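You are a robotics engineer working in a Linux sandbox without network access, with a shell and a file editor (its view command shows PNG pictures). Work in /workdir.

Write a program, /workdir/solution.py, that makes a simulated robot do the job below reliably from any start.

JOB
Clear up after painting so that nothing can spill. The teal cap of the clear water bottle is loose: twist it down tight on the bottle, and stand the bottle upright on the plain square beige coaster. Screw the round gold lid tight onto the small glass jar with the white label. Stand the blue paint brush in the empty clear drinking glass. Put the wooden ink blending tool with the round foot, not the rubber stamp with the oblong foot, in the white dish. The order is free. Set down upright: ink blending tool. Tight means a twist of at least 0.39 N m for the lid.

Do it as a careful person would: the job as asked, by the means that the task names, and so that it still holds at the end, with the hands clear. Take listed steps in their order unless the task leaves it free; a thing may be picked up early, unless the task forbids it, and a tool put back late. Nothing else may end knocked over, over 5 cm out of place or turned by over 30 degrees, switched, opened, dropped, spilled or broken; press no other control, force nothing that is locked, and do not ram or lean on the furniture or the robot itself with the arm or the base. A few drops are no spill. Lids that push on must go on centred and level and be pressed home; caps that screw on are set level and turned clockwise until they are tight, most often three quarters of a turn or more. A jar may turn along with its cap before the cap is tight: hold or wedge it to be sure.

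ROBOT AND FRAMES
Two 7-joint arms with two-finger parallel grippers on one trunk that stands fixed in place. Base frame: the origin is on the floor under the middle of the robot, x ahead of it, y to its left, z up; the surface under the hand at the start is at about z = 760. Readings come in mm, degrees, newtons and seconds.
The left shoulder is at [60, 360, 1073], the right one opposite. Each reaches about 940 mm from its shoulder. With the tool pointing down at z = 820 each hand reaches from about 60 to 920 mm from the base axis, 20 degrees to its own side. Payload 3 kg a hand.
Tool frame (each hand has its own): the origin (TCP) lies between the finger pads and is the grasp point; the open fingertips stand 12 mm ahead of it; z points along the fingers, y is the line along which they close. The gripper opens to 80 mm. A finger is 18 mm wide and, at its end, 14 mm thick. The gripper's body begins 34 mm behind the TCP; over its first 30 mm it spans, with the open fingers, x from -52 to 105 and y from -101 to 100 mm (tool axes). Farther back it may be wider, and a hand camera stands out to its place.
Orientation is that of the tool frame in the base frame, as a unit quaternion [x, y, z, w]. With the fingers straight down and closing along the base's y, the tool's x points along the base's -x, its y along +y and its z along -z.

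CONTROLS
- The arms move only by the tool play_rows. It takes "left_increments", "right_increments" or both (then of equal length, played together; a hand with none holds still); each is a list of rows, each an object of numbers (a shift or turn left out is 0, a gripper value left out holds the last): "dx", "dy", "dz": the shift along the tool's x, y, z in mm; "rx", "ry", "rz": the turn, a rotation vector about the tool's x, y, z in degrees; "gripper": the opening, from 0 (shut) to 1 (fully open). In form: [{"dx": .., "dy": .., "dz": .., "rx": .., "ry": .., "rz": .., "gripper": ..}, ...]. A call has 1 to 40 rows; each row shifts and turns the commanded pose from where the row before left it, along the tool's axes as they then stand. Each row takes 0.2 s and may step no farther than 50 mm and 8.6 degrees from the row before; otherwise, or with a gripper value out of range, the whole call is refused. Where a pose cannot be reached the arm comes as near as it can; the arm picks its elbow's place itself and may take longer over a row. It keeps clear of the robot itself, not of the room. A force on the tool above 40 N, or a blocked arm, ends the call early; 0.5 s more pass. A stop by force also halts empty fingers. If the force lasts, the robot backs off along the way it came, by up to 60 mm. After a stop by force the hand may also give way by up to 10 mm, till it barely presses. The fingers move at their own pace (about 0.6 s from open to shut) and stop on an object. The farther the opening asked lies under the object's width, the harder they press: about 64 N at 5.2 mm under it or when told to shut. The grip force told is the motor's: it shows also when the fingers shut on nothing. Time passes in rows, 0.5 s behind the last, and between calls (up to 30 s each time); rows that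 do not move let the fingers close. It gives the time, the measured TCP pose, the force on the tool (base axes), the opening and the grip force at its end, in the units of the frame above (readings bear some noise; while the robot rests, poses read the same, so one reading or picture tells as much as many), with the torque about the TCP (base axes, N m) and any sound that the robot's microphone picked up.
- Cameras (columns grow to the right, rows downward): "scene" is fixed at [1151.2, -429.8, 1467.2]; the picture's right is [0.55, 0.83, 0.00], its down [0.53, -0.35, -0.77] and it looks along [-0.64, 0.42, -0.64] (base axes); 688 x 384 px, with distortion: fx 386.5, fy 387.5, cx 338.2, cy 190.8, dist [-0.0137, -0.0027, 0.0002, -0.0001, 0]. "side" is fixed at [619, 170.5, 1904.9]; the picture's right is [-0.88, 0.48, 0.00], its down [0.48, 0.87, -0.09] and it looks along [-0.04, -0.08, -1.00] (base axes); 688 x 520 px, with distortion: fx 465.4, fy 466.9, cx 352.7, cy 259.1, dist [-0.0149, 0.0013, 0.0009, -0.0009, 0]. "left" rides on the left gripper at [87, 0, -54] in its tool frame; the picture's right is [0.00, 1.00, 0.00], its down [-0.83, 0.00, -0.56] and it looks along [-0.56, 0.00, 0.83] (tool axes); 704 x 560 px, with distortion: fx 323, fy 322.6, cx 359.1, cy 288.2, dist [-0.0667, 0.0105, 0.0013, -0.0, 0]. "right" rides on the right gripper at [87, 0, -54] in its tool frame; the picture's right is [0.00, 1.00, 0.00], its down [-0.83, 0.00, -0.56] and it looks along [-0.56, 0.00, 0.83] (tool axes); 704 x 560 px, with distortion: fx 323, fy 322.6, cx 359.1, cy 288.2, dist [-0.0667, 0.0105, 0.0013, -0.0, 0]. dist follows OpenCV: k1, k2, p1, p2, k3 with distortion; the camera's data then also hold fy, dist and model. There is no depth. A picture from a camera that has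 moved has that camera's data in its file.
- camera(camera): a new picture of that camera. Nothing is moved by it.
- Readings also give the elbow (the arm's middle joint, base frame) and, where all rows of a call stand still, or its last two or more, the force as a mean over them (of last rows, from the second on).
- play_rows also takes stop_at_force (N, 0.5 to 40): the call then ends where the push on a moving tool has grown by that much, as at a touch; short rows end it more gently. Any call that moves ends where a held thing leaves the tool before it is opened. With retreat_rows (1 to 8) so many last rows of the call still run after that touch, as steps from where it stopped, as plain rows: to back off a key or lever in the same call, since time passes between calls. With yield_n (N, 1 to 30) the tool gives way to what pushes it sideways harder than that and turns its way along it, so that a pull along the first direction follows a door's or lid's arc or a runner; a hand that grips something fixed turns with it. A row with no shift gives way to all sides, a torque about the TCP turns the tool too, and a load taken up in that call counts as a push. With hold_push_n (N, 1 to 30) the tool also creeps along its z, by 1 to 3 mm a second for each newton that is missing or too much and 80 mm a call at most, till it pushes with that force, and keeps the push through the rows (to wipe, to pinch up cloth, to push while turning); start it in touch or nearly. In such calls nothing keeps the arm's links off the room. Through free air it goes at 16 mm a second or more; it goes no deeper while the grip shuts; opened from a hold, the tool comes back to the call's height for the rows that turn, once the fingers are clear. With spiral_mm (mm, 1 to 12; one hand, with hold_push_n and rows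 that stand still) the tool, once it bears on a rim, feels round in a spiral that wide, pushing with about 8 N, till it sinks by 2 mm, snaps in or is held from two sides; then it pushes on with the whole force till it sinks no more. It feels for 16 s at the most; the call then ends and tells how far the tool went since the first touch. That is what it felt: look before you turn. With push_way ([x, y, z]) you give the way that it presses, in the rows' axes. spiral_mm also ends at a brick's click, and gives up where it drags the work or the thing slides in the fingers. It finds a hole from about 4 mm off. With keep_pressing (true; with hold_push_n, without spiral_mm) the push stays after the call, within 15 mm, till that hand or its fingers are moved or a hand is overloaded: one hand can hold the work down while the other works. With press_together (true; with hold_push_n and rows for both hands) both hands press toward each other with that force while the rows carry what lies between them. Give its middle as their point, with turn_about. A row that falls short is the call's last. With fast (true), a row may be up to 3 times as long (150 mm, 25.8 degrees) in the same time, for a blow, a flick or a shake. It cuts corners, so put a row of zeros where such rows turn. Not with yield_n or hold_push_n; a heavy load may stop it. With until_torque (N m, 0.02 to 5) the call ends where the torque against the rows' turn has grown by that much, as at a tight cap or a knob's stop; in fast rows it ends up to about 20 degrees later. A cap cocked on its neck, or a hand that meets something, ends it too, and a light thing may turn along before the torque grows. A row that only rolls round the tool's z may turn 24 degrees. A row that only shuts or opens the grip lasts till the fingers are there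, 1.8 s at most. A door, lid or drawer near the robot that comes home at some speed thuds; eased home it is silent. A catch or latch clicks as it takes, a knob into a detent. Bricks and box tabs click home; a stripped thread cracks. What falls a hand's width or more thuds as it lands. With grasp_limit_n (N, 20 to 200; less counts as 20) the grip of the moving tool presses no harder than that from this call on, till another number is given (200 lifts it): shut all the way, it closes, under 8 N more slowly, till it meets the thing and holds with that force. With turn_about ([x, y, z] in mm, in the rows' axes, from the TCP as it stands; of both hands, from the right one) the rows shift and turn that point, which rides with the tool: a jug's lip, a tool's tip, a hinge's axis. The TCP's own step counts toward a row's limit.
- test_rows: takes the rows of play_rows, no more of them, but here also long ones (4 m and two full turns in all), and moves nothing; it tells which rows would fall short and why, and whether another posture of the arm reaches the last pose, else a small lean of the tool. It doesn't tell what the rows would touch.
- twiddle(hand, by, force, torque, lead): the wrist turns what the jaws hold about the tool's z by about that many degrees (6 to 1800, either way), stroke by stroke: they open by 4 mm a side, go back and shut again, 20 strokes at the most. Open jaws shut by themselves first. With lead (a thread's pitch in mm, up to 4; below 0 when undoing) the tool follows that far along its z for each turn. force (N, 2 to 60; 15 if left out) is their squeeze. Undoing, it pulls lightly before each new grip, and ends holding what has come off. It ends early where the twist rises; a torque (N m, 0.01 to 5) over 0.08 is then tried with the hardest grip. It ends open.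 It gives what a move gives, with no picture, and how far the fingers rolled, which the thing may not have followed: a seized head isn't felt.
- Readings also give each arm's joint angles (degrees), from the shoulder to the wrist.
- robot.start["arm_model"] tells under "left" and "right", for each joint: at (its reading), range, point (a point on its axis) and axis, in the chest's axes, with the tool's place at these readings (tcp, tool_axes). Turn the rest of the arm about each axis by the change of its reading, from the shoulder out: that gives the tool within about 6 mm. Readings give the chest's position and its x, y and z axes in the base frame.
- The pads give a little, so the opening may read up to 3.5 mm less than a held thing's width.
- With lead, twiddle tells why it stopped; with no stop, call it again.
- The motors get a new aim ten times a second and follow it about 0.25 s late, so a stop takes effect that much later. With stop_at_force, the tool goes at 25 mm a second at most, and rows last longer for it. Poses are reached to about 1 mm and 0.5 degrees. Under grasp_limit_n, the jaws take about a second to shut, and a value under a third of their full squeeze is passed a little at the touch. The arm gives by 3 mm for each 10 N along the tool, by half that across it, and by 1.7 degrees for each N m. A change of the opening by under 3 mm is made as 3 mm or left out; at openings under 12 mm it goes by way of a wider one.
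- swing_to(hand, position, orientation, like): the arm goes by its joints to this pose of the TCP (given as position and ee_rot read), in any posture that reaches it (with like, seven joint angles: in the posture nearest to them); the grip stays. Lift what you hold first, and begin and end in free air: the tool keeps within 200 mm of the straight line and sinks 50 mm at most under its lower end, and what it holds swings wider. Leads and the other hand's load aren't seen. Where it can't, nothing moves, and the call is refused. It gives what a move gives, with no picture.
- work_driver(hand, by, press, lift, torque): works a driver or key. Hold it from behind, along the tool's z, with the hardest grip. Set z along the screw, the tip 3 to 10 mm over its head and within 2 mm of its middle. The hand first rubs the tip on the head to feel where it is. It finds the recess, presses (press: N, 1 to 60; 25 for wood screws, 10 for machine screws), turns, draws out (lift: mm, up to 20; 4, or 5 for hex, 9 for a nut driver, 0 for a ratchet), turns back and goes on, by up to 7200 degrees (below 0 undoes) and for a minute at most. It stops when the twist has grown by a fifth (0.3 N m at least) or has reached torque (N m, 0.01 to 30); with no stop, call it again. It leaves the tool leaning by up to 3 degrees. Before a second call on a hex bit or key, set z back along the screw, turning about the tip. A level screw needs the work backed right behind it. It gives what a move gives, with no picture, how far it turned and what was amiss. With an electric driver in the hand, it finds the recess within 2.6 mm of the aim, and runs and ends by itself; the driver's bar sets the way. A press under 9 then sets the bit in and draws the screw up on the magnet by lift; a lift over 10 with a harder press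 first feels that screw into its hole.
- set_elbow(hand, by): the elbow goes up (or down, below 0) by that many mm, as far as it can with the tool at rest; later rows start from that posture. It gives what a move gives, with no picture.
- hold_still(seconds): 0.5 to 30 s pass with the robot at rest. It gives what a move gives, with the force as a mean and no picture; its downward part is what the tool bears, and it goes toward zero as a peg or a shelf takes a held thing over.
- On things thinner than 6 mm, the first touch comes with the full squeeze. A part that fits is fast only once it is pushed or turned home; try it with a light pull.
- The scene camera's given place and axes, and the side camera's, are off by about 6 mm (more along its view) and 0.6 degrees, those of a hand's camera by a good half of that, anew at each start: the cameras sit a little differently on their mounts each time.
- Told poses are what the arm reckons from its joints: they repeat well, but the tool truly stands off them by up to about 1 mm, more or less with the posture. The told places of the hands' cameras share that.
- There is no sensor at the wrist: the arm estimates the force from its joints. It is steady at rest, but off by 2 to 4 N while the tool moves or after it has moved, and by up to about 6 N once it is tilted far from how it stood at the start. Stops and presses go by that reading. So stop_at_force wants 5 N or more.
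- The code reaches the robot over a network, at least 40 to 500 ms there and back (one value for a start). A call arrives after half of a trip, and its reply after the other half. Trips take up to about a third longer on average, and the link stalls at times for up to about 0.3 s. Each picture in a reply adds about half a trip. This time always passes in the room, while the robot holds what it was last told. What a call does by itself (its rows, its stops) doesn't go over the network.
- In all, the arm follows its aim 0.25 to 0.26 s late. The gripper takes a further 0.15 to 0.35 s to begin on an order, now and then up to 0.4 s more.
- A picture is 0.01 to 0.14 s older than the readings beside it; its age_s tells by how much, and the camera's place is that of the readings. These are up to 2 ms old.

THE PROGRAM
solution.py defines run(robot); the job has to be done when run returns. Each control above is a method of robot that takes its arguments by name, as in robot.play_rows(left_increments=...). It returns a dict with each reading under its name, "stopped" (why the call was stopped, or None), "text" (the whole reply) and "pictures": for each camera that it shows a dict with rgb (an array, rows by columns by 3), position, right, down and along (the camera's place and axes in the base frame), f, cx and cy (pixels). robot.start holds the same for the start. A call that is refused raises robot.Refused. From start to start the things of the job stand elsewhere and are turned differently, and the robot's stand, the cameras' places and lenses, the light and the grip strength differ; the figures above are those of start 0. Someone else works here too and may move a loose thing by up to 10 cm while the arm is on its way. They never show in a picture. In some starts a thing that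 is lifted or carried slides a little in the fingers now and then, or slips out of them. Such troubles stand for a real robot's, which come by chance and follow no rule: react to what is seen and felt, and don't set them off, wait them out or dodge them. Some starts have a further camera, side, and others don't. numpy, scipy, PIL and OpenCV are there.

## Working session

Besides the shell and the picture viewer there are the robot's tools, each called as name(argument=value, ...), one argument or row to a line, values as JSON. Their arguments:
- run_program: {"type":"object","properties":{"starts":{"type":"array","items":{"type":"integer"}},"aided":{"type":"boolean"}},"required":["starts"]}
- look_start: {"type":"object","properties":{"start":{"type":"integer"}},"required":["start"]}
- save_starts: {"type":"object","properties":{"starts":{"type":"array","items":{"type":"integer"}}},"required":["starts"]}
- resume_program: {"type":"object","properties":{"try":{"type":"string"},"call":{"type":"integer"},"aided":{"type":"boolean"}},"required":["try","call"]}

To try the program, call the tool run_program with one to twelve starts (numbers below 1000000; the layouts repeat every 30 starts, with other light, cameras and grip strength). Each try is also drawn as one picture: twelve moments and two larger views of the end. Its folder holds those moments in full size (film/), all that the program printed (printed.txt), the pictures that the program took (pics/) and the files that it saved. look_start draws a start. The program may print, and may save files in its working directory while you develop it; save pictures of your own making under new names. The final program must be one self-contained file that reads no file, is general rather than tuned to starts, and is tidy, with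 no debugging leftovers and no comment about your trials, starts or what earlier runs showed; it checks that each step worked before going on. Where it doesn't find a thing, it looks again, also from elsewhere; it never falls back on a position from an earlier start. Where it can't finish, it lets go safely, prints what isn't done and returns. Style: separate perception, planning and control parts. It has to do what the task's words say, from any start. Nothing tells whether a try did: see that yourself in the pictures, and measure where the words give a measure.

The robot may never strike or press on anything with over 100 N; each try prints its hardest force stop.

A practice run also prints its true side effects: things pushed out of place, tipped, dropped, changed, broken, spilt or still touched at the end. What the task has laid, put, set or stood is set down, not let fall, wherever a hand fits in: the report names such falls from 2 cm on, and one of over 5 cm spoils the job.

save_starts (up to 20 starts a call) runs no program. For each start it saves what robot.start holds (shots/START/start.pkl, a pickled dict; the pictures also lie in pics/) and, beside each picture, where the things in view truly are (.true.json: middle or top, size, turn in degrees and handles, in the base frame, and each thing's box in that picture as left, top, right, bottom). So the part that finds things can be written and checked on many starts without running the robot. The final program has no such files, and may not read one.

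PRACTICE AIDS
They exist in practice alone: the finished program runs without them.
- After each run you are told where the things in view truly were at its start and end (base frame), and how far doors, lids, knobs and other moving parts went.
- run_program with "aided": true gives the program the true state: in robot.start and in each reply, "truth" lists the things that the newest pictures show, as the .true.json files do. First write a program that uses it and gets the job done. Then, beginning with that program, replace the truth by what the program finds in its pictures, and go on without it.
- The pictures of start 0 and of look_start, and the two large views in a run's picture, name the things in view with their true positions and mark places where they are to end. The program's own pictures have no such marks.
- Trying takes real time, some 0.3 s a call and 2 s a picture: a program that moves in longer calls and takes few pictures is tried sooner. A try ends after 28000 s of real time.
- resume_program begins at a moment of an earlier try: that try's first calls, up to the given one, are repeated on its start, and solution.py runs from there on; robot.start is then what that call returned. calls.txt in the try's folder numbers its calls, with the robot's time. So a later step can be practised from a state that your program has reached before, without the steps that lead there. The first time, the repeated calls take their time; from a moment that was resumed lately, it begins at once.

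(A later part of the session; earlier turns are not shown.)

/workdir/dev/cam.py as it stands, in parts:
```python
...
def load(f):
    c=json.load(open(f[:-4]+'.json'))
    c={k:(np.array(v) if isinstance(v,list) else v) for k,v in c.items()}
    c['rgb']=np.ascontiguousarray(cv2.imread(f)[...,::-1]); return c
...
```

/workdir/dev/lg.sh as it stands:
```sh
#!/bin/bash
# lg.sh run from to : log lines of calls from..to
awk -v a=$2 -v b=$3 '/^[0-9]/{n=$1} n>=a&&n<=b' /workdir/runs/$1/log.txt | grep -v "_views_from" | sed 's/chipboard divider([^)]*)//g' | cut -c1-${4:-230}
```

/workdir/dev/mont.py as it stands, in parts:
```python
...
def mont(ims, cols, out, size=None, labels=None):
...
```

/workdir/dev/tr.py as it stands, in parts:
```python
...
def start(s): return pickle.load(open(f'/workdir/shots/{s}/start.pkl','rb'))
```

run_program(
  starts=[34,42,44,38,46,47,48,52,53,55,56,57],
  aided=true,
)

```text
start 34: the program ran to its end; ended at 485 s after 228 calls; force stops 0; side effects: none; picture: runs/015_start34/film.png
truly, at the start (base frame, mm): water bottle middle [654.0, -42.0, 844.0], turned -141.0 degrees; chipboard blank middle [502.0, 154.0, 762.0], turned 122.0 degrees; clip jar middle [667.0, 93.0, 804.0], turned 146.0 degrees; paint brush middle [681.0, -399.0, 764.0], turned -106.0 degrees; water jar top [669.0, 234.0, 769.0], turned -144.0 degrees; ink blending tool middle [571.0, -63.0, 795.0], turned 145.0 degrees; sponge dish middle [516.0, 395.0, 776.0], turned 58.0 degrees; lid middle [654.0, -42.0, 926.0], turned -141.0 degrees; lid middle [570.0, -220.0, 767.0], turned -90.0 degrees; brush water glass middle [669.0, 234.0, 810.0], turned -144.0 degrees
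truly, at the end (base frame, mm): water bottle middle [503.0, 153.0, 848.0], turned -149.0 degrees; chipboard blank middle [502.0, 154.0, 762.0], turned 122.0 degrees; clip jar middle [669.0, 93.0, 804.0], turned 128.0 degrees; paint brush middle [664.0, 258.0, 857.0], turned -79.0 degrees; water jar top [669.0, 234.0, 769.0], turned -144.0 degrees; ink blending tool middle [514.0, 395.0, 799.0], turned 145.0 degrees; sponge dish middle [516.0, 395.0, 776.0], turned 58.0 degrees; lid middle [503.0, 153.0, 927.0], turned -59.0 degrees; lid middle [669.0, 93.0, 844.0], turned -8.0 degrees; sponge middle [745.0, 395.0, 776.0]; label print button middle [862.0, 490.0, 822.0], slid to -0.0 (shut 0.0, open 2.0); rubber stamp middle [790.0, 10.0, 792.0], turned -90.0 degrees; brush water glass middle [669.0, 234.0, 810.0], turned -144.0 degrees; ink pad lid middle [790.0, 110.0, 776.0], turned -90.0 degrees; ink pad middle [790.0, 110.0, 768.0], turned -90.0 degrees; label printer middle [868.0, 490.0, 790.0], turned -90.0 degrees
truly, parts that move: label print button slides from 0 (shut) to 2 (open) mm: -0 at the start, -0 to -0 on the way, -0 at the end; hutch drawer slides from 0 (shut) to 164 (open) mm: 0 at the start, 0 to 0 on the way, 0 at the end
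Looking again, because a move was stopped: stopped in row 9 (right hand): the held thing left the tool; the commanded pose is now the measured one.
Looking again, because the lid has slipped.
The job is done.

start 42: the program ran to its end; ended at 1711 s after 1366 calls; force stops 0; side effects: none; picture: runs/015_start42/film.png
truly, at the start (base frame, mm): water bottle middle [783.0, -87.0, 844.0], turned -179.0 degrees; chipboard blank middle [613.0, 47.0, 762.0], turned -167.0 degrees; clip jar middle [643.0, -295.0, 804.0], turned 9.0 degrees; paint brush middle [772.0, -326.0, 764.0], turned 90.0 degrees; water jar top [728.0, 115.0, 769.0], turned -62.0 degrees; ink blending tool middle [784.0, 7.0, 795.0], turned 31.0 degrees; sponge dish middle [638.0, 255.0, 776.0], turned -116.0 degrees; lid middle [620.0, -220.0, 767.0], turned -90.0 degrees; lid middle [783.0, -87.0, 926.0], turned -179.0 degrees; brush water glass middle [728.0, 115.0, 810.0], turned -62.0 degrees; ink pad lid middle [840.0, 110.0, 776.0], turned -90.0 degrees; ink pad lid middle [840.0, 220.0, 776.0], turned -90.0 degrees; ink pad middle [840.0, 110.0, 768.0], turned -90.0 degrees; ink pad middle [840.0, 220.0, 768.0], turned -90.0 degrees
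truly, at the end (base frame, mm): water bottle middle [613.0, 47.0, 848.0], turned 176.0 degrees; chipboard blank middle [613.0, 47.0, 762.0], turned -167.0 degrees; clip jar middle [646.0, -293.0, 804.0], turned 4.0 degrees; paint brush middle [772.0, -326.0, 764.0], turned 90.0 degrees; water jar top [728.0, 115.0, 769.0], turned -62.0 degrees; ink blending tool middle [637.0, 256.0, 799.0], turned 31.0 degrees; sponge dish middle [638.0, 255.0, 776.0], turned -116.0 degrees; lid middle [613.0, 47.0, 927.0], turned -94.0 degrees; brush water glass middle [728.0, 115.0, 810.0], turned -62.0 degrees; rubber stamp middle [840.0, 10.0, 792.0], turned -90.0 degrees; label print button middle [912.0, 490.0, 822.0], slid to -0.0 (shut 0.0, open 2.0); sponge middle [795.0, 395.0, 776.0]; ink pad lid middle [840.0, 110.0, 776.0], turned -90.0 degrees; lid middle [646.0, -293.0, 844.0], turned 41.0 degrees; ink pad middle [840.0, 110.0, 768.0], turned -90.0 degrees; label printer plug middle [870.0, 760.0, 803.0], turned -90.0 degrees
truly, parts that move: label print button slides from 0 (shut) to 2 (open) mm: -0 at the start, -0 to -0 on the way, -0 at the end; spray bottle trigger turns from 0 (shut) to 20 (open) degrees: -0 at the start, -0 to -0 on the way, -0 at the end
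Looking again, because a pose was not reached.
Looking again, because a pose was not reached.
Looking again, because a pose was not reached.
Looking again, because a pose was not reached.
Looking again, because the coaster is not found.
Looking again, because the coaster is not found.
Looking again, because a pose was not reached.
Looking again, because a pose was not reached.
Looking again, because a pose was not reached.
Looking again, because a pose was not reached.
Looking again, because a pose was not reached.
Looking again, because a pose was not reached.
Looking again, because a pose was not reached.
Looking again, because a pose was not reached.
Looking again, because a pose was not reached.
Looking again, because a pose was not reached.
Looking again, because a pose was not reached.
Looking again, because a pose was not reached.
Looking again, because a pose was not reached.
Looking again, because a pose was not reached.
Looking again, because a pose was not reached.
Looking again, because a pose was not reached.
Looking again, because a pose was not reached.
Looking again, because a pose was not reached.
Looking again, because a pose was not reached.
Looking again, because a pose was not reached.
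Looking again, because a pose was not reached.
Looking again, because a pose was not reached.
Looking again, because a pose was not reached.
Looking again, because a pose was not reached.
Looking again, because a pose was not reached.
Looking again, because a pose was not reached.
Looking again, because a pose was not reached.
Looking again, because a pose was not reached.
Looking again, because a pose was not reached.
Looking again, because a pose was not reached.
Looking again, because a pose was not reached.
Not done: the bottle does not stand on the coaster.
Not done: the brush does not stand in the glass.

start 44: the program did not end by itself; ended at 160 s after 103 calls; force stops 0; side effects: dauber tipped; picture: runs/015_start44/film.png
truly, at the start (base frame, mm): water bottle middle [625.0, 56.0, 844.0], turned 9.0 degrees; chipboard blank middle [521.0, 78.0, 762.0], turned 103.0 degrees; clip jar middle [692.0, -159.0, 804.0], turned 115.0 degrees; paint brush middle [696.0, -327.0, 764.0], turned -61.0 degrees; water jar top [675.0, 278.0, 769.0], turned 139.0 degrees; ink blending tool middle [500.0, -270.0, 795.0], turned 100.0 degrees; sponge dish middle [505.0, 385.0, 776.0], turned 157.0 degrees; lid middle [625.0, 56.0, 926.0], turned 9.0 degrees; brush water glass middle [675.0, 278.0, 810.0], turned 139.0 degrees; lid middle [570.0, -220.0, 767.0], turned -90.0 degrees; ink pad lid middle [790.0, 220.0, 776.0], turned -90.0 degrees; ink pad middle [790.0, 220.0, 768.0], turned -90.0 degrees; sponge middle [745.0, 395.0, 776.0]; ink pad lid middle [790.0, 110.0, 776.0], turned -90.0 degrees; ink pad middle [790.0, 110.0, 768.0], turned -90.0 degrees; rubber stamp middle [790.0, 10.0, 792.0], turned -90.0 degrees
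truly, at the end (base frame, mm): water bottle middle [625.0, 56.0, 844.0], turned 9.0 degrees; chipboard blank middle [521.0, 78.0, 762.0], turned 103.0 degrees; clip jar middle [692.0, -159.0, 804.0], turned 115.0 degrees; paint brush middle [696.0, -327.0, 764.0], turned -61.0 degrees; water jar top [675.0, 278.0, 769.0], turned 139.0 degrees; ink blending tool middle [496.0, -12.0, 774.0], turned -38.0 degrees; sponge dish middle [505.0, 385.0, 776.0], turned 157.0 degrees; lid middle [625.0, 56.0, 926.0], turned 9.0 degrees; ink pad lid middle [790.0, 110.0, 776.0], turned -90.0 degrees; washi tape roll middle [800.0, -470.0, 767.0], turned -90.0 degrees; ink pad middle [790.0, 110.0, 768.0], turned -90.0 degrees; rubber stamp middle [790.0, 10.0, 792.0], turned -90.0 degrees; ink pad lid middle [790.0, 220.0, 776.0], turned -90.0 degrees; brush water glass middle [675.0, 278.0, 810.0], turned 139.0 degrees; ink pad middle [790.0, 220.0, 768.0], turned -90.0 degrees; chipboard divider middle [865.0, -354.0, 761.0], turned -92.0 degrees
truly, parts that move: label print button slides from 0 (shut) to 2 (open) mm: -0 at the start, -0 to -0 on the way, -0 at the end; spray bottle trigger turns from 0 (shut) to 20 (open) degrees: -0 at the start, -0 to -0 on the way, -0 at the end
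Looking again, because a move was stopped: stopped in row 13 (left hand): the held thing left the tool; the commanded pose is now the measured one.
Looking again, because the tool has slipped.
Looking again, because a pose was not reached.
Looking again, because the tool is not found.

start 38: the program ran to its end; ended at 461 s after 264 calls; force stops 0; side effects: none; picture: runs/015_start38/film.png
truly, at the start (base frame, mm): water bottle middle [676.0, -107.0, 844.0], turned 22.0 degrees; chipboard blank middle [537.0, 150.0, 762.0], turned 178.0 degrees; clip jar middle [575.0, 13.0, 804.0], turned 29.0 degrees; paint brush middle [621.0, -404.0, 764.0], turned -96.0 degrees; water jar top [647.0, 288.0, 769.0], turned -171.0 degrees; ink blending tool middle [437.0, -175.0, 795.0], turned 170.0 degrees; sponge dish middle [489.0, 294.0, 776.0], turned 174.0 degrees; lid middle [676.0, -107.0, 926.0], turned 22.0 degrees; lid middle [520.0, -220.0, 767.0], turned -90.0 degrees; brush water glass middle [647.0, 288.0, 810.0], turned -171.0 degrees; ink pad lid middle [740.0, 110.0, 776.0], turned -90.0 degrees; ink pad lid middle [740.0, 220.0, 776.0], turned -90.0 degrees; ink pad middle [740.0, 110.0, 768.0], turned -90.0 degrees
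truly, at the end (base frame, mm): water bottle middle [539.0, 150.0, 848.0], turned 14.0 degrees; chipboard blank middle [537.0, 150.0, 762.0], turned 178.0 degrees; clip jar middle [574.0, 14.0, 804.0], turned 27.0 degrees; paint brush middle [672.0, 293.0, 856.0], turned -169.0 degrees; water jar top [647.0, 288.0, 769.0], turned -171.0 degrees; ink blending tool middle [487.0, 295.0, 799.0], turned 170.0 degrees; sponge dish middle [489.0, 294.0, 776.0], turned 174.0 degrees; lid middle [539.0, 150.0, 927.0], turned 104.0 degrees; lid middle [574.0, 14.0, 844.0], turned 143.0 degrees; label print button middle [812.0, 490.0, 822.0], slid to -0.0 (shut 0.0, open 2.0); sponge middle [695.0, 395.0, 776.0]; rubber stamp middle [740.0, 10.0, 792.0], turned -90.0 degrees; brush water glass middle [647.0, 288.0, 810.0], turned -171.0 degrees; spray bottle trigger middle [975.0, 527.0, 985.0], turned to -0.0 degrees (shut 0.0, open 20.0); ink pad lid middle [740.0, 110.0, 776.0], turned -90.0 degrees; label printer middle [818.0, 490.0, 790.0], turned -90.0 degrees
truly, parts that move: label print button slides from 0 (shut) to 2 (open) mm: -0 at the start, -0 to -0 on the way, -0 at the end; spray bottle trigger turns from 0 (shut) to 20 (open) degrees: -0 at the start, -0 to -0 on the way, -0 at the end; stapler arm turns from 0 (shut) to 9 (open) degrees: -0 at the start, -0 to -0 on the way, -0 at the end; hutch drawer slides from 0 (shut) to 164 (open) mm: 0 at the start, 0 to 0 on the way, 0 at the end
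Looking again, because a pose was not reached.
The job is done.

start 46: the program ran to its end; ended at 504 s after 292 calls; force stops 0; side effects: none; picture: runs/015_start46/film.png
truly, at the start (base frame, mm): water bottle middle [636.0, 8.0, 844.0], turned -146.0 degrees; chipboard blank middle [632.0, 133.0, 762.0], turned 84.0 degrees; clip jar middle [627.0, -408.0, 804.0], turned 119.0 degrees; paint brush middle [691.0, -175.0, 764.0], turned 106.0 degrees; water jar top [508.0, 204.0, 769.0], turned 98.0 degrees; ink blending tool middle [584.0, -132.0, 795.0], turned -128.0 degrees; sponge dish middle [529.0, 470.0, 776.0], turned -49.0 degrees; lid middle [636.0, 8.0, 926.0], turned -146.0 degrees; brush water glass middle [508.0, 204.0, 810.0], turned 98.0 degrees; lid middle [570.0, -270.0, 767.0], turned -90.0 degrees; ink pad lid middle [790.0, 170.0, 776.0], turned -90.0 degrees; ink pad middle [790.0, 170.0, 768.0], turned -90.0 degrees; ink pad lid middle [790.0, 60.0, 776.0], turned -90.0 degrees; sponge middle [745.0, 345.0, 776.0]; ink pad middle [790.0, 60.0, 768.0], turned -90.0 degrees; washi tape roll middle [800.0, -520.0, 767.0], turned -90.0 degrees
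truly, at the end (base frame, mm): water bottle middle [631.0, 132.0, 848.0], turned -154.0 degrees; chipboard blank middle [632.0, 133.0, 762.0], turned 84.0 degrees; clip jar middle [628.0, -406.0, 804.0], turned 114.0 degrees; paint brush middle [516.0, 228.0, 856.0], turned -108.0 degrees; water jar top [508.0, 204.0, 769.0], turned 98.0 degrees; ink blending tool middle [527.0, 470.0, 799.0], turned -134.0 degrees; sponge dish middle [529.0, 470.0, 776.0], turned -49.0 degrees; lid middle [631.0, 132.0, 927.0], turned -65.0 degrees; rubber stamp middle [790.0, -40.0, 792.0], turned -90.0 degrees; label print button middle [862.0, 440.0, 822.0], slid to -0.0 (shut 0.0, open 2.0); sponge middle [745.0, 345.0, 776.0]; ink pad lid middle [790.0, 60.0, 776.0], turned -90.0 degrees; ink pad middle [790.0, 60.0, 768.0], turned -90.0 degrees; spray bottle trigger middle [1025.0, 476.0, 985.0], turned to -0.0 degrees (shut 0.0, open 20.0); label printer middle [868.0, 440.0, 790.0], turned -90.0 degrees; brush water glass middle [508.0, 204.0, 810.0], turned 98.0 degrees
truly, parts that move: label print button slides from 0 (shut) to 2 (open) mm: -0 at the start, -0 to -0 on the way, -0 at the end; spray bottle trigger turns from 0 (shut) to 20 (open) degrees: -0 at the start, -0 to -0 on the way, -0 at the end; middle desk drawer slides from 0 (shut) to 400 (open) mm: 0 at the start, 0 to 0 on the way, 0 at the end; stapler arm turns from 0 (shut) to 9 (open) degrees: -0 at the start, -0 to -0 on the way, -0 at the end
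Looking again, because a pose was not reached.
Looking again, because a pose was not reached.
The job is done.

start 47: the program ran to its end; ended at 860 s after 446 calls; force stops 0; side effects: none; picture: runs/015_start47/film.png
truly, at the start (base frame, mm): water bottle middle [666.0, 12.0, 844.0], turned -124.0 degrees; chipboard blank middle [604.0, 125.0, 762.0], turned 10.0 degrees; clip jar middle [666.0, -354.0, 804.0], turned 48.0 degrees; paint brush middle [603.0, -115.0, 764.0], turned 5.0 degrees; water jar top [493.0, 238.0, 769.0], turned 166.0 degrees; ink blending tool middle [557.0, -12.0, 795.0], turned -180.0 degrees; sponge dish middle [527.0, 392.0, 776.0], turned -108.0 degrees; lid middle [666.0, 12.0, 926.0], turned -124.0 degrees; brush water glass middle [493.0, 238.0, 810.0], turned 166.0 degrees; sponge middle [745.0, 395.0, 776.0]; ink pad lid middle [790.0, 220.0, 776.0], turned -90.0 degrees; ink pad middle [790.0, 220.0, 768.0], turned -90.0 degrees; lid middle [570.0, -220.0, 767.0], turned -90.0 degrees; ink pad lid middle [790.0, 110.0, 776.0], turned -90.0 degrees; ink pad middle [790.0, 110.0, 768.0], turned -90.0 degrees; label print button middle [862.0, 490.0, 822.0], slid to -0.0 (shut 0.0, open 2.0)
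truly, at the end (base frame, mm): water bottle middle [605.0, 126.0, 848.0], turned -136.0 degrees; chipboard blank middle [604.0, 125.0, 762.0], turned 10.0 degrees; clip jar middle [668.0, -354.0, 804.0], turned 37.0 degrees; paint brush middle [474.0, 222.0, 856.0], turned 38.0 degrees; water jar top [493.0, 238.0, 769.0], turned 166.0 degrees; ink blending tool middle [527.0, 392.0, 799.0], turned -180.0 degrees; sponge dish middle [527.0, 392.0, 776.0], turned -108.0 degrees; lid middle [605.0, 126.0, 927.0], turned -46.0 degrees; sponge middle [745.0, 395.0, 776.0]; label print button middle [862.0, 490.0, 822.0], slid to -0.0 (shut 0.0, open 2.0); rubber stamp middle [790.0, 10.0, 792.0], turned -90.0 degrees; ink pad lid middle [790.0, 110.0, 776.0], turned -90.0 degrees; brush water glass middle [493.0, 238.0, 810.0], turned 166.0 degrees; ink pad middle [790.0, 110.0, 768.0], turned -90.0 degrees; lid middle [668.0, -354.0, 844.0], turned 94.0 degrees; spray bottle trigger middle [1025.0, 527.0, 985.0], turned to -0.0 degrees (shut 0.0, open 20.0)
truly, parts that move: label print button slides from 0 (shut) to 2 (open) mm: -0 at the start, -0 to -0 on the way, -0 at the end; spray bottle trigger turns from 0 (shut) to 20 (open) degrees: -0 at the start, -0 to -0 on the way, -0 at the end; top desk drawer slides from 0 (shut) to 400 (open) mm: 0 at the start, 0 to 0 on the way, 0 at the end; hutch drawer slides from 0 (shut) to 164 (open) mm: 0 at the start, 0 to 0 on the way, 0 at the end
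Looking again, because a pose was not reached.
Looking again, because a pose was not reached.
Looking again, because a pose was not reached.
Looking again, because a pose was not reached.
Looking again, because a pose was not reached.
Looking again, because a pose was not reached.
Looking again, because a pose was not reached.
The job is done.

start 48: the program ran to its end; ended at 1692 s after 1302 calls; force stops 0; side effects: none; picture: runs/015_start48/film.png
truly, at the start (base frame, mm): water bottle middle [584.0, 66.0, 844.0], turned 23.0 degrees; chipboard blank middle [636.0, 238.0, 762.0], turned -167.0 degrees; clip jar middle [491.0, -264.0, 804.0], turned 118.0 degrees; paint brush middle [662.0, -89.0, 764.0], turned 13.0 degrees; water jar top [585.0, 387.0, 769.0], turned -41.0 degrees; ink blending tool middle [589.0, -3.0, 795.0], turned -8.0 degrees; sponge dish middle [549.0, 564.0, 776.0], turned 122.0 degrees; lid middle [584.0, 66.0, 926.0], turned 23.0 degrees; brush water glass middle [585.0, 387.0, 810.0], turned -41.0 degrees; lid middle [570.0, -170.0, 767.0], turned -90.0 degrees; ink pad lid middle [790.0, 270.0, 776.0], turned -90.0 degrees; ink pad middle [790.0, 270.0, 768.0], turned -90.0 degrees; sponge middle [745.0, 445.0, 776.0]; ink pad lid middle [790.0, 160.0, 776.0], turned -90.0 degrees; ink pad middle [790.0, 160.0, 768.0], turned -90.0 degrees; rubber stamp middle [790.0, 60.0, 792.0], turned -90.0 degrees
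truly, at the end (base frame, mm): water bottle middle [636.0, 238.0, 848.0], turned 15.0 degrees; chipboard blank middle [636.0, 238.0, 762.0], turned -167.0 degrees; clip jar middle [490.0, -263.0, 804.0], turned 105.0 degrees; paint brush middle [571.0, 366.0, 856.0], turned 58.0 degrees; water jar top [585.0, 387.0, 769.0], turned -41.0 degrees; ink blending tool middle [548.0, 562.0, 799.0], turned -9.0 degrees; sponge dish middle [549.0, 564.0, 776.0], turned 122.0 degrees; label print button middle [862.0, 540.0, 822.0], slid to -0.0 (shut 0.0, open 2.0); lid middle [636.0, 238.0, 927.0], turned 105.0 degrees; rubber stamp middle [790.0, 60.0, 792.0], turned -90.0 degrees; spray bottle trigger middle [1025.0, 576.0, 985.0], turned to -0.0 degrees (shut 0.0, open 20.0); sponge middle [745.0, 445.0, 776.0]; label printer middle [868.0, 540.0, 790.0], turned -90.0 degrees; ink pad lid middle [790.0, 160.0, 776.0], turned -90.0 degrees; chipboard divider middle [865.0, -84.0, 761.0], turned -88.0 degrees; ink pad middle [790.0, 160.0, 768.0], turned -90.0 degrees
truly, parts that move: label print button slides from 0 (shut) to 2 (open) mm: -0 at the start, -0 to -0 on the way, -0 at the end; top desk drawer slides from 0 (shut) to 400 (open) mm: 0 at the start, 0 to 0 on the way, 0 at the end; spray bottle trigger turns from 0 (shut) to 20 (open) degrees: -0 at the start, -0 to -0 on the way, -0 at the end
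Looking again, because a pose was not reached.
Looking again, because a pose was not reached.
Looking again, because a pose was not reached.
Looking again, because a pose was not reached.
Looking again, because a pose was not reached.
Looking again, because a pose was not reached.
Looking again, because the coaster is not found.
Looking again, because a pose was not reached.
Looking again, because a pose was not reached.
Looking again, because the coaster is not found.
Looking again, because a pose was not reached.
Looking again, because the coaster is not found.
Looking again, because a pose was not reached.
Looking again, because a pose was not reached.
Looking again, because a pose was not reached.
Looking again, because a pose was not reached.
Looking again, because a pose was not reached.
Looking again, because a pose was not reached.
Looking again, because a pose was not reached.
Looking again, because a pose was not reached.
Looking again, because the glass is no longer seen.
Looking again, because a pose was not reached.
Looking again, because a pose was not reached.
Looking again, because a pose was not reached.
Looking again, because a pose was not reached.
Looking again, because a pose was not reached.
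Looking again, because a pose was not reached.
Looking again, because a pose was not reached.
Looking again, because a pose was not reached.
Looking again, because a pose was not reached.
Looking again, because a pose was not reached.
Not done: the bottle does not stand on the coaster.

start 52: the program ran to its end; ended at 547 s after 276 calls; force stops 1, the hardest at 46 N; side effects: none; picture: runs/015_start52/film.png
truly, at the start (base frame, mm): water bottle middle [519.0, 54.0, 844.0], turned 87.0 degrees; chipboard blank middle [525.0, 152.0, 762.0], turned 93.0 degrees; clip jar middle [596.0, -148.0, 804.0], turned 5.0 degrees; paint brush middle [701.0, -69.0, 764.0], turned -100.0 degrees; water jar top [675.0, 202.0, 769.0], turned 141.0 degrees; ink blending tool middle [469.0, -215.0, 795.0], turned -177.0 degrees; sponge dish middle [515.0, 338.0, 776.0], turned 109.0 degrees; lid middle [519.0, 54.0, 926.0], turned 87.0 degrees; brush water glass middle [675.0, 202.0, 810.0], turned 141.0 degrees; lid middle [570.0, -220.0, 767.0], turned -90.0 degrees; ink pad lid middle [790.0, 220.0, 776.0], turned -90.0 degrees; sponge middle [745.0, 395.0, 776.0]; ink pad middle [790.0, 220.0, 768.0], turned -90.0 degrees; ink pad lid middle [790.0, 110.0, 776.0], turned -90.0 degrees; ink pad middle [790.0, 110.0, 768.0], turned -90.0 degrees; chipboard divider middle [865.0, -244.0, 761.0], turned -90.0 degrees
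truly, at the end (base frame, mm): water bottle middle [523.0, 152.0, 848.0], turned 84.0 degrees; chipboard blank middle [525.0, 152.0, 762.0], turned 93.0 degrees; clip jar middle [632.0, -195.0, 804.0], turned -7.0 degrees; paint brush middle [703.0, -70.0, 764.0], turned -100.0 degrees; water jar top [675.0, 202.0, 769.0], turned 141.0 degrees; ink blending tool middle [514.0, 337.0, 799.0], turned -173.0 degrees; sponge dish middle [515.0, 338.0, 776.0], turned 109.0 degrees; lid middle [523.0, 152.0, 927.0], turned 174.0 degrees; lid middle [632.0, -195.0, 844.0], turned -55.0 degrees; sponge middle [745.0, 395.0, 776.0]; label print button middle [862.0, 490.0, 822.0], slid to -0.0 (shut 0.0, open 2.0); rubber stamp middle [790.0, 10.0, 792.0], turned -90.0 degrees; brush water glass middle [675.0, 202.0, 810.0], turned 141.0 degrees; ink pad lid middle [790.0, 110.0, 776.0], turned -90.0 degrees; ink pad middle [790.0, 110.0, 768.0], turned -90.0 degrees; label printer middle [868.0, 490.0, 790.0], turned -90.0 degrees
truly, parts that move: label print button slides from 0 (shut) to 2 (open) mm: -0 at the start, -0 to -0 on the way, -0 at the end; top desk drawer slides from 0 (shut) to 400 (open) mm: 0 at the start, 0 to 0 on the way, 0 at the end
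Looking again, because a move was stopped: stopped in row 10 (right hand): the force on the tool passed its limit at 46 N (the readings are from after the stop); the commanded pose is now the measured one.
Looking again, because the glass is no longer seen.
Looking again, because the glass is no longer seen.
Looking again, because the glass is no longer seen.
Not done: the brush does not stand in the glass.

start 53: the program ran to its end; ended at 543 s after 279 calls; force stops 0; side effects: none; picture: runs/015_start53/film.png
truly, at the start (base frame, mm): water bottle middle [573.0, 40.0, 844.0], turned -97.0 degrees; chipboard blank middle [598.0, 138.0, 762.0], turned 5.0 degrees; clip jar middle [435.0, -134.0, 804.0], turned -150.0 degrees; paint brush middle [583.0, -236.0, 764.0], turned -102.0 degrees; water jar top [626.0, 266.0, 769.0], turned 104.0 degrees; ink blending tool middle [447.0, 91.0, 795.0], turned 79.0 degrees; sponge dish middle [485.0, 382.0, 776.0], turned -60.0 degrees; lid middle [573.0, 40.0, 926.0], turned -97.0 degrees; lid middle [520.0, -170.0, 767.0], turned -90.0 degrees; brush water glass middle [626.0, 266.0, 810.0], turned 104.0 degrees; washi tape roll middle [750.0, -420.0, 767.0], turned -90.0 degrees; chipboard divider middle [815.0, -304.0, 761.0], turned -92.0 degrees; chipboard divider middle [815.0, -194.0, 761.0], turned -90.0 degrees; ink pad lid middle [740.0, 160.0, 776.0], turned -90.0 degrees; ink pad lid middle [740.0, 270.0, 776.0], turned -90.0 degrees; ink pad middle [740.0, 160.0, 768.0], turned -90.0 degrees
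truly, at the end (base frame, mm): water bottle middle [599.0, 138.0, 848.0], turned -105.0 degrees; chipboard blank middle [598.0, 138.0, 762.0], turned 5.0 degrees; clip jar middle [483.0, -86.0, 804.0], turned -161.0 degrees; paint brush middle [582.0, -235.0, 764.0], turned -103.0 degrees; ink blending tool middle [483.0, 382.0, 799.0], turned 79.0 degrees; sponge dish middle [485.0, 382.0, 776.0], turned -60.0 degrees; lid middle [599.0, 138.0, 927.0], turned -11.0 degrees; lid middle [483.0, -86.0, 844.0], turned 146.0 degrees; sponge middle [695.0, 445.0, 776.0]; label print button middle [812.0, 540.0, 822.0], slid to -0.0 (shut 0.0, open 2.0); rubber stamp middle [740.0, 60.0, 792.0], turned -90.0 degrees; brush water glass middle [626.0, 266.0, 810.0], turned 104.0 degrees; label printer middle [818.0, 540.0, 790.0], turned -90.0 degrees; chipboard divider middle [815.0, -84.0, 761.0], turned -88.0 degrees; ink pad lid middle [740.0, 270.0, 776.0], turned -90.0 degrees; ink pad lid middle [740.0, 160.0, 776.0], turned -90.0 degrees
truly, parts that move: label print button slides from 0 (shut) to 2 (open) mm: -0 at the start, -0 to -0 on the way, -0 at the end; top desk drawer slides from 0 (shut) to 400 (open) mm: 0 at the start, 0 to 0 on the way, 0 at the end
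Looking again, because something is in the hand's way.
Looking again, because the glass is no longer seen.
Looking again, because the glass is no longer seen.
Looking again, because the glass is no longer seen.
Not done: the brush does not stand in the glass.

start 55: the program ran to its end; ended at 617 s after 299 calls; force stops 0; side effects: none; picture: runs/015_start55/film.png
truly, at the start (base frame, mm): water bottle middle [688.0, -167.0, 844.0], turned -151.0 degrees; chipboard blank middle [485.0, 52.0, 762.0], turned -179.0 degrees; clip jar middle [571.0, -60.0, 804.0], turned 66.0 degrees; paint brush middle [643.0, -398.0, 764.0], turned 60.0 degrees; water jar top [639.0, 253.0, 769.0], turned -148.0 degrees; ink blending tool middle [649.0, 31.0, 795.0], turned -113.0 degrees; sponge dish middle [464.0, 283.0, 776.0], turned 103.0 degrees; lid middle [688.0, -167.0, 926.0], turned -151.0 degrees; lid middle [520.0, -220.0, 767.0], turned -90.0 degrees; brush water glass middle [639.0, 253.0, 810.0], turned -148.0 degrees; ink pad lid middle [740.0, 220.0, 776.0], turned -90.0 degrees; ink pad middle [740.0, 220.0, 768.0], turned -90.0 degrees; ink pad lid middle [740.0, 110.0, 776.0], turned -90.0 degrees; ink pad middle [740.0, 110.0, 768.0], turned -90.0 degrees; sponge middle [695.0, 395.0, 776.0]; washi tape roll middle [750.0, -470.0, 767.0], turned -90.0 degrees
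truly, at the end (base frame, mm): water bottle middle [486.0, 48.0, 848.0], turned -155.0 degrees; chipboard blank middle [485.0, 52.0, 762.0], turned -179.0 degrees; clip jar middle [573.0, -60.0, 804.0], turned 53.0 degrees; paint brush middle [636.0, -407.0, 764.0], turned 49.0 degrees; water jar top [639.0, 253.0, 769.0], turned -148.0 degrees; ink blending tool middle [463.0, 283.0, 799.0], turned -113.0 degrees; sponge dish middle [464.0, 283.0, 776.0], turned 103.0 degrees; lid middle [486.0, 48.0, 927.0], turned -65.0 degrees; lid middle [573.0, -60.0, 844.0], turned 177.0 degrees; label print button middle [812.0, 490.0, 822.0], slid to -0.0 (shut 0.0, open 2.0); sponge middle [695.0, 395.0, 776.0]; rubber stamp middle [740.0, 10.0, 792.0], turned -90.0 degrees; spray bottle trigger middle [975.0, 527.0, 985.0], turned to -0.0 degrees (shut 0.0, open 20.0); brush water glass middle [639.0, 253.0, 810.0], turned -148.0 degrees; ink pad lid middle [740.0, 110.0, 776.0], turned -90.0 degrees; label printer middle [818.0, 490.0, 790.0], turned -90.0 degrees
truly, parts that move: label print button slides from 0 (shut) to 2 (open) mm: -0 at the start, -0 to -0 on the way, -0 at the end; spray bottle trigger turns from 0 (shut) to 20 (open) degrees: -0 at the start, -0 to -0 on the way, -0 at the end; top desk drawer slides from 0 (shut) to 400 (open) mm: 0 at the start, 0 to 0 on the way, 0 at the end; stapler arm turns from 0 (shut) to 9 (open) degrees: -0 at the start, -0 to -0 on the way, -0 at the end; hutch drawer slides from 0 (shut) to 164 (open) mm: 0 at the start, 0 to 0 on the way, 0 at the end
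Looking again, because the brush is no longer seen where it was.
Looking again, because a pose was not reached.
Looking again, because a pose was not reached.
Not done: the brush does not stand in the glass.

start 56: the program ran to its end; ended at 455 s after 243 calls; force stops 0; side effects: none; picture: runs/015_start56/film.png
truly, at the start (base frame, mm): water bottle middle [654.0, 7.0, 844.0], turned -141.0 degrees; chipboard blank middle [467.0, 10.0, 762.0], turned -132.0 degrees; clip jar middle [612.0, -141.0, 804.0], turned 18.0 degrees; paint brush middle [616.0, -340.0, 764.0], turned 171.0 degrees; water jar top [452.0, 192.0, 769.0], turned -49.0 degrees; ink blending tool middle [427.0, -169.0, 795.0], turned 48.0 degrees; sponge dish middle [472.0, 333.0, 776.0], turned -12.0 degrees; lid middle [654.0, 7.0, 926.0], turned -142.0 degrees; brush water glass middle [452.0, 192.0, 810.0], turned -49.0 degrees; ink pad lid middle [740.0, 170.0, 776.0], turned -90.0 degrees; ink pad middle [740.0, 170.0, 768.0], turned -90.0 degrees; sponge middle [695.0, 345.0, 776.0]; ink pad lid middle [740.0, 60.0, 776.0], turned -90.0 degrees; ink pad middle [740.0, 60.0, 768.0], turned -90.0 degrees; lid middle [520.0, -270.0, 767.0], turned -90.0 degrees; rubber stamp middle [740.0, -40.0, 792.0], turned -90.0 degrees
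truly, at the end (base frame, mm): water bottle middle [468.0, 8.0, 848.0], turned -156.0 degrees; chipboard blank middle [467.0, 10.0, 762.0], turned -132.0 degrees; clip jar middle [617.0, -145.0, 804.0], turned 11.0 degrees; paint brush middle [438.0, 212.0, 857.0], turned -58.0 degrees; water jar top [452.0, 192.0, 769.0], turned -49.0 degrees; ink blending tool middle [471.0, 332.0, 799.0], turned 48.0 degrees; sponge dish middle [472.0, 333.0, 776.0], turned -12.0 degrees; lid middle [468.0, 8.0, 927.0], turned -66.0 degrees; lid middle [617.0, -145.0, 844.0], turned 168.0 degrees; label print button middle [812.0, 440.0, 822.0], slid to -0.0 (shut 0.0, open 2.0); rubber stamp middle [740.0, -40.0, 792.0], turned -90.0 degrees; spray bottle trigger middle [975.0, 477.0, 985.0], turned to -0.0 degrees (shut 0.0, open 20.0); sponge middle [695.0, 345.0, 776.0]; ink pad lid middle [740.0, 60.0, 776.0], turned -90.0 degrees; ink pad middle [740.0, 60.0, 768.0], turned -90.0 degrees; label printer middle [818.0, 440.0, 790.0], turned -90.0 degrees
truly, parts that move: label print button slides from 0 (shut) to 2 (open) mm: -0 at the start, -0 to -0 on the way, -0 at the end; spray bottle trigger turns from 0 (shut) to 20 (open) degrees: -0 at the start, -0 to -0 on the way, -0 at the end; top desk drawer slides from 0 (shut) to 400 (open) mm: 0 at the start, 0 to 0 on the way, 0 at the end; stapler arm turns from 0 (shut) to 9 (open) degrees: -0 at the start, -0 to -0 on the way, -0 at the end; hutch drawer slides from 0 (shut) to 164 (open) mm: 0 at the start, 0 to 0 on the way, 0 at the end
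Looking again, because a pose was not reached.
The job is done.

start 57: the program ran to its end; ended at 402 s after 195 calls; force stops 0; side effects: none; picture: runs/015_start57/film.png
truly, at the start (base frame, mm): water bottle middle [494.0, -110.0, 844.0], turned 52.0 degrees; chipboard blank middle [638.0, -32.0, 762.0], turned 133.0 degrees; clip jar middle [592.0, -297.0, 804.0], turned -47.0 degrees; paint brush middle [753.0, -62.0, 764.0], turned 88.0 degrees; water jar top [540.0, 202.0, 769.0], turned 112.0 degrees; ink blending tool middle [670.0, -213.0, 795.0], turned 9.0 degrees; sponge dish middle [572.0, 413.0, 776.0], turned -19.0 degrees; lid middle [494.0, -110.0, 926.0], turned 52.0 degrees; brush water glass middle [540.0, 202.0, 810.0], turned 112.0 degrees; ink pad lid middle [790.0, 110.0, 776.0], turned -90.0 degrees; ink pad lid middle [790.0, 220.0, 776.0], turned -90.0 degrees; ink pad middle [790.0, 110.0, 768.0], turned -90.0 degrees; ink pad middle [790.0, 220.0, 768.0], turned -90.0 degrees; rubber stamp middle [790.0, 10.0, 792.0], turned -90.0 degrees; sponge middle [745.0, 395.0, 776.0]; lid middle [570.0, -220.0, 767.0], turned -90.0 degrees
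truly, at the end (base frame, mm): water bottle middle [638.0, -33.0, 848.0], turned 41.0 degrees; chipboard blank middle [638.0, -32.0, 762.0], turned 133.0 degrees; clip jar middle [595.0, -299.0, 804.0], turned -63.0 degrees; paint brush middle [537.0, 227.0, 857.0], turned -82.0 degrees; water jar top [540.0, 202.0, 769.0], turned 112.0 degrees; ink blending tool middle [571.0, 412.0, 799.0], turned 9.0 degrees; sponge dish middle [572.0, 413.0, 776.0], turned -19.0 degrees; lid middle [638.0, -33.0, 927.0], turned 131.0 degrees; sponge middle [745.0, 395.0, 776.0]; lid middle [595.0, -299.0, 844.0], turned 24.0 degrees; label print button middle [862.0, 490.0, 822.0], slid to -0.0 (shut 0.0, open 2.0); rubber stamp middle [790.0, 10.0, 792.0], turned -90.0 degrees; ink pad lid middle [790.0, 110.0, 776.0], turned -90.0 degrees; brush water glass middle [540.0, 202.0, 810.0], turned 112.0 degrees; ink pad middle [790.0, 110.0, 768.0], turned -90.0 degrees; spray bottle trigger middle [1025.0, 527.0, 985.0], turned to -0.0 degrees (shut 0.0, open 20.0)
truly, parts that move: label print button slides from 0 (shut) to 2 (open) mm: -0 at the start, -0 to -0 on the way, -0 at the end; spray bottle trigger turns from 0 (shut) to 20 (open) degrees: -0 at the start, -0 to -0 on the way, -0 at the end; stapler arm turns from 0 (shut) to 9 (open) degrees: -0 at the start, -0 to -0 on the way, -0 at the end
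The job is done.
```

```bash
cd /workdir
c(){ cut -d' ' -f1,3- | sed 's/ Tz[^ ]*//g; s/; the commanded.*//; s/(the readings[^)]*)//' | cut -c1-${1:-200}; }
n=$(grep "left the tool" runs/015_start34/log.txt | head -1 | cut -d' ' -f1); dev/lg.sh 015_start34 $((n-2)) $((n+2)) 400 | c 230
n=$(grep "left the tool" runs/015_start44/log.txt | head -1 | cut -d' ' -f1); dev/lg.sh 015_start44 $((n-2)) $((n+2)) 400 | c 230; tail -3 runs/015_start44/log.txt | c; tail -2 runs/015_start44/printed.txt
for s in 42 38 46 47 48 55 56; do echo == $s; grep -B1 "TROUBLE a pose" runs/015_start$s/log.txt | grep -v "TROUBLE\|^--" | head -3 | sed 's/out of reach, approached as far as the arm can//; s/ F[-0-9 ]* / /g' | c 250; done
```

```text
105 grasp.squeeze  R[569.6 -221.0 775.4|180 -0] F-1 -0 2 o46.3 lid(570 -220 768 -90 0)
106 carry.move  R[570.0 -220.3 787.4|180 -0] F0 -0 1 o46.3 lid(570 -220 779 -90 0)
107 carry.move  R[599.3 -128.2 794.3|223 -0] F1 -1 1 o32.8 J11 33 11 118 -13 29 -12 lid(589 -156 767 -70 0) !! stopped in row 9 (right hand): the held thing left the tool
 TROUBLE a move was stopped: stopped in row 9 (right hand): the held thing left the tool
108 carry.move  R[599.3 -127.4 806.6|223 -0] F0 -1 0 o0.0 
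 TROUBLE the lid has slipped
109 let_go.set_opening  R[599.3 -127.4 806.6|223 -0] F-0 -1 0 o16.0 
17 grasp.squeeze  L[498.2 -270.5 818.6|180 -0] F1 1 1 o20.2 
18 carry.move  L[497.8 -270.5 830.1|180 -0] F-0 -0 -0 o20.2 tool(499 -270 807 100 0)
19 carry.move  L[500.1 -16.3 840.5|180 -0] F0 -1 0 o10.6 J27 26 14 121 -11 34 48 tool(496 -14 775 -36 95) !! stopped in row 13 (left hand): the held thing left the tool
 TROUBLE a move was stopped: stopped in row 13 (left hand): the held thing left the tool
20 carry.move  L[500.5 -16.2 853.3|180 -0] F-0 0 -0 o0.0 tool(496 -12 774 -38 98)
 TROUBLE the tool has slipped
21 let_go.set_opening  L[500.6 -16.2 853.2|180 -0] F-0 0 -0 o16.1 
100 _views_from.travel  L[539.2 109.7 1057.5|180 5] F-1 0 -0 o80.1 J16 2 11 117 2 65 26 R[539.7 -450.5 1059.7|180 5] F-0 -0 -0 o80.1 J-5 -7 -5 127 -1 64 -9 
101 survey._views_from CAM 
102 survey._views_from CAM 
Looking again, because a pose was not reached.
Looking again, because the tool is not found.
== 42
129 travel.move  L[627.6 -251.7 908.4|290 82] o79.5  !! left hand : row 2 (row 2: joint 2, 7 at its end (1 is at the shoulder); short by 13.
239 _views_from.travel  L[739.7 559.9 1060.3|180 5] o79.9 R[733.1 -1.0 1059.3|180 5] o79.9  !! right hand : row 2 (row 2: the arm is stretched; short by 5.0 mm and 0.0 degrees)
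271 _views_from.travel  L[740.5 560.2 1059.8|180 5] o79.9 R[732.8 -1.1 1058.9|180 5] o79.9  !! right hand : row 2 (row 2: the arm is stretched; short by 6.0 mm and 0.0 degrees)
== 38
253 _views_from.travel  L[739.7 559.9 1060.4|180 5] o79.9 R[733.4 -0.2 1060.0|180 5] o79.9  !! right hand : row 2 (row 2: the arm is stretched; short by 4.0 mm and 0.0 degrees)
== 46
221 _views_from.travel  L[740.3 559.6 1060.8|180 5] o79.9 R[733.2 -1.9 1059.0|180 5] o79.9  !! right hand : row 2 (row 2: the arm is stretched; short by 6.0 mm and 0.0 degrees)
281 _views_from.travel  L[739.9 559.7 1060.3|180 5] o79.9 R[732.3 0.1 1059.5|180 5] o79.6  !! right hand : row 2 (row 2: the arm is stretched; short by 5.0 mm and 0.0 degrees)
== 47
121 _views_from.travel  L[739.8 560.5 1060.3|180 5] o79.9 R[732.2 -1.4 1059.3|180 5] o79.7  !! right hand : row 2 (row 2: the arm is stretched; short by 5.0 mm and 0.0 degrees)
153 _views_from.travel  L[739.8 559.9 1060.0|180 5] o79.9 R[732.8 -0.8 1058.7|180 5] o79.7  !! right hand : row 2 (row 2: the arm is stretched; short by 5.0 mm and 0.0 degrees)
185 _views_from.travel  L[740.2 559.8 1060.4|180 5] o79.9 R[733.3 -0.8 1059.4|180 5] o79.7  !! right hand : row 2 (row 2: the arm is stretched; short by 5.0 mm and 0.0 degrees)
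== 48
124 _views_from.travel  L[740.3 560.3 1060.3|180 5] o80.0 R[732.7 -1.1 1059.3|180 5] o79.8  !! right hand : row 2 (row 2: the arm is stretched; short by 5.0 mm and 0.0 degrees)
156 _views_from.travel  L[740.7 560.6 1060.0|180 5] o80.0 R[733.3 -2.3 1058.3|180 5] o79.8  !! right hand : row 2 (row 2: the arm is stretched; short by 6.0 mm and 0.0 degrees)
188 _views_from.travel  L[740.6 560.2 1060.3|180 5] o80.0 R[733.6 -1.3 1059.5|180 5] o79.8  !! right hand : row 2 (row 2: the arm is stretched; short by 5.0 mm and 0.0 degrees)
== 55
247 put_brush_away.move  R[598.7 191.9 1090.5|138 6] o5.0 J42 57 8 27 -1 96 88 brush(562 225 1069 -42 26) !! right hand : row 2 (row 2: the arm is stretched; short by 3.0 mm and 3.0 degrees)
279 put_brush_away.move  R[604.4 205.2 1091.0|324 23] o5.5 J46 59 20 28 -41 95 -90 brush(646 175 1089 144 26) !! right hand : row 2 (row 2: the arm is stretched; short by 3.0 mm and 3.0 degrees)
== 56
122 _views_from.travel  L[739.7 559.9 1060.7|180 5] o79.7 R[733.6 -1.3 1059.3|180 5] o79.7  !! right hand : row 2 (row 2: the arm is stretched; short by 4.0 mm and 0.0 degrees)
```

```bash
cd /workdir; tail -2 runs/015_start44/calls.txt | cut -c1-200; free -m | head -2
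for s in 38 46 47 56; do echo == $s; grep -n SURVEY runs/015_start$s/log.txt | sed -E 's/\([-0-9 ]* (s[0-9.]*)[^)]*\)/:\1/g; s/s0//g; s/ +SURVEY//' | awk '!/coaster/||!/brush/||!/glass/||!/dish/' | head -2; done
c(){ cut -d' ' -f1,3- | sed 's/ Tz[^ ]*//g; s/; the commanded.*//; s/(the readings[^)]*)//;s/ J[-0-9 ]* / /g' | cut -c1-${1:-200}; }
n=$(grep "passed its limit" runs/015_start52/log.txt | head -1 | cut -d' ' -f1); dev/lg.sh 015_start52 $((n-4)) $((n+1)) 500 | c 210; echo
n=$(grep -B8 "hand's way" runs/015_start53/log.txt | grep approach | head -1 | cut -d' ' -f1); dev/lg.sh 015_start53 $((n-3)) $((n+2)) 500 | c 210; python3 dev/sl.py runs/015_* | sed -E 's/[0-9]+:put_brush_away.move SLID[^;]*;?//g' | cut -c1-250
```

```text
102 157.5 s camera
103 159.9 s play_rows
               total        used        free      shared  buff/cache   available
Mem:            3984         347        3571          13         294        3637
== 38
116: 6 bottle:.84 brush:.82 glass:.29 dish:.63 jar:.68 lid:.81 stamp:.46 tool:.82 5s
265: 6 bottle:.84 closed jar:.74 glass:.28 dish:.64 stamp:.47 tool:.84 standing brush:.28 5s
== 46
227: 6 bottle:.75 brush:.81 closed jar:.95 glass:.63 dish:.75 stamp:.47 tool:.86 4s
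298: 6 bottle:.73 closed jar:.95 glass:.51 dish:.74 stamp:.45 tool:.85 standing brush:.51 5s
== 47
115: 6 bottle:.82 brush:.75 glass:.49 dish:.68 jar:.86 lid:.79 stamp:.48 tool:.85 5s
152: 6 bottle:.81 brush:.77 glass:.51 dish:.64 jar:.85 lid:.81 stamp:.49 tool:.85 5s
== 56
116: 6 bottle:.63 brush:.84 glass:.49 dish:.66 jar:.58 lid:.85 stamp:.52 tool:.80 5s
 FIND glass 674.3 203.2 0.0 s0.47 err -0.7 1.2
 FIND dish 513.9 340.3 108.2 s0.70 err -1.1 2.3
 FIND coaster 523.7 155.6 2.8 s0.78 err -1.3 3.6
 SURVEY 6 bottle(522 153 s0.72 e1.6) brush(700 -67 440 s0.80 e2.3) glass(674 203 s0.47 e1.4) dish(514 340 s0.70 e2.5) coaster(524 156 s0.78 e3.8) jar(596 -146 s0.63 e2.3) lid(569 -217 s0.87 e2.9) stamp(787 12 s
100 survey.straighten  L[630.2 460.7 1125.3|180 15] F-0 -1 0 o79.9 
101 survey.straighten  R[629.4 -40.4 1124.8|180 15] F1 -1 0 o79.9 
102 hover.travel  L[329.8 599.8 1118.3|180 -0] F1 -1 0 o79.9 R[569.3 -217.5 1010.1|110 -0] F-0 -0 1 o67.8 
103 travel.move  R[573.0 -216.3 857.6|110 -0] F-1 -2 4 o67.5 jar(630 -195 804 4 1) !! stopped in row 10 (right hand): the force on the tool passed its limit at 46 N ; the command
 TROUBLE a move was stopped: stopped in row 10 (right hand): the force on the tool passed its limit at 46 N 
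104 rise.move  R[574.6 -215.4 1009.9|110 0] F-0 -1 -1 o67.8 jar(630 -195 804 4 0)

102 travel.move  R[519.1 -168.2 837.8|200 -0] F0 0 1 o65.0 jar(482 -87 804 -147 0)
103 confirm.look_at CAM 
 FIND lid 519.3 -170.3 0.0 s0.95 err -0.7 -0.3
104 grasp.move  R[521.2 -169.3 812.1|200 -0] F-3 -1 12 o65.0 jar(482 -88 804 -147 1)
105 grasp.approach  R[522.0 -168.9 812.2|200 -1] F0 1 -1 o65.0 jar(482 -88 804 -147 0) !! TOUCH
106 grasp.approach  R[522.7 -169.1 813.4|201 -1] F-1 -1 1 o65.0 !! TOUCH
107 grasp.approach  R[522.4 -168.6 813.5|200 -0] F0 -1 1 o65.0 jar(482 -87 804 -147 0) !! TOUCH
 TROUBLE something is in the hand's way
runs/015_start34 107:carry.move SLID lid [ 28.6 -19.9] tilt 0; 108:carry.move SLID lid [  0.8 -12.3] tilt 0; 209:carry.move SLID brush [  0.7 -34.2] tilt 44;  
runs/015_start38 212:carry.move SLID brush [ 0.3 -8. ] tilt 28; 213:carry.move SLID brush [ 0.4 -4.3] tilt 50;  
runs/015_start42 20:carry.move SLID tool [0.  2.3] tilt 0
runs/015_start44 19:carry.move SLID tool [  2.8 -41.9] tilt 95; 20:carry.move SLID tool [  1.5 -13.8] tilt 98
runs/015_start46 240:carry.move SLID brush [0.1 2.3] tilt 3;  
runs/015_start47 299:carry.move SLID brush [0.6 3.2] tilt 5;  
runs/015_start48 882:carry.move SLID brush [0.3 2.1] tilt 2; 883:carry.move SLID brush [-0.2  1.8] tilt 5; 889:carry.move SLID brush [ 0.2 -3.7] tilt 1; 1097:carry.move SLID brush [0.5 1.9] tilt 3;  
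runs/015_start52 103:travel.move MOVED jar [ 34. -47.   0.  -1.   1.]; 190:carry.move SLID brush [0.4 3.9] tilt 28; 191:carry.move SLID brush [0.1 3.9] tilt 32; 196:carry.move SLID brush [ 0.1 -3.8] tilt 29; 197:carry.move SLID brush [ 0.5 -7.9] tilt
runs/015_start53 102:travel.move MOVED jar [47. 47.  0.  3.  0.]; 198:carry.move SLID brush [  0.7 -19. ] tilt 35; 203:carry.move SLID brush [-0.7 19.1] tilt 0; 228:carry.move SLID brush [  0.9 -18.9] tilt 34; 233:carry.move SLID brush [-0.7 18.9] ti
runs/015_start55 236:hover.travel MOVED pen [-40.   0.   0.  -5.   0.]; 237:travel.move MOVED pen [40.  0.  0.  5.  0.]; 243:carry.move SLID brush [0.8 2.1] tilt 4;  249:carry.move SLID brush [-0.1 -1.7] tilt 26; 250:carry.move SLID brush [2. 3.] til
runs/015_start56 223:carry.move SLID brush [-0.4  2.2] tilt 3; 224:carry.move SLID brush [0.5 1.8] tilt 5;  
runs/015_start57 176:carry.move SLID brush [1.9 2. ] tilt 5;  
```

```bash
cd /workdir; python3 - <<'E'
import sys; sys.path.insert(0,'/workdir/dev')
from rl import *
ims=[load('/workdir/runs/015_start%d/pics/000_scene.png'%s)['rgb'] if os.path.exists('/workdir/runs/015_start%d/pics/000_scene.png'%s) else start(s%30)['pictures']['scene']['rgb'] for s in(52,48)]
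mont(ims,2,'/tmp/a.png',(688,384),[52,48])
E
```

```text
(no output)
```

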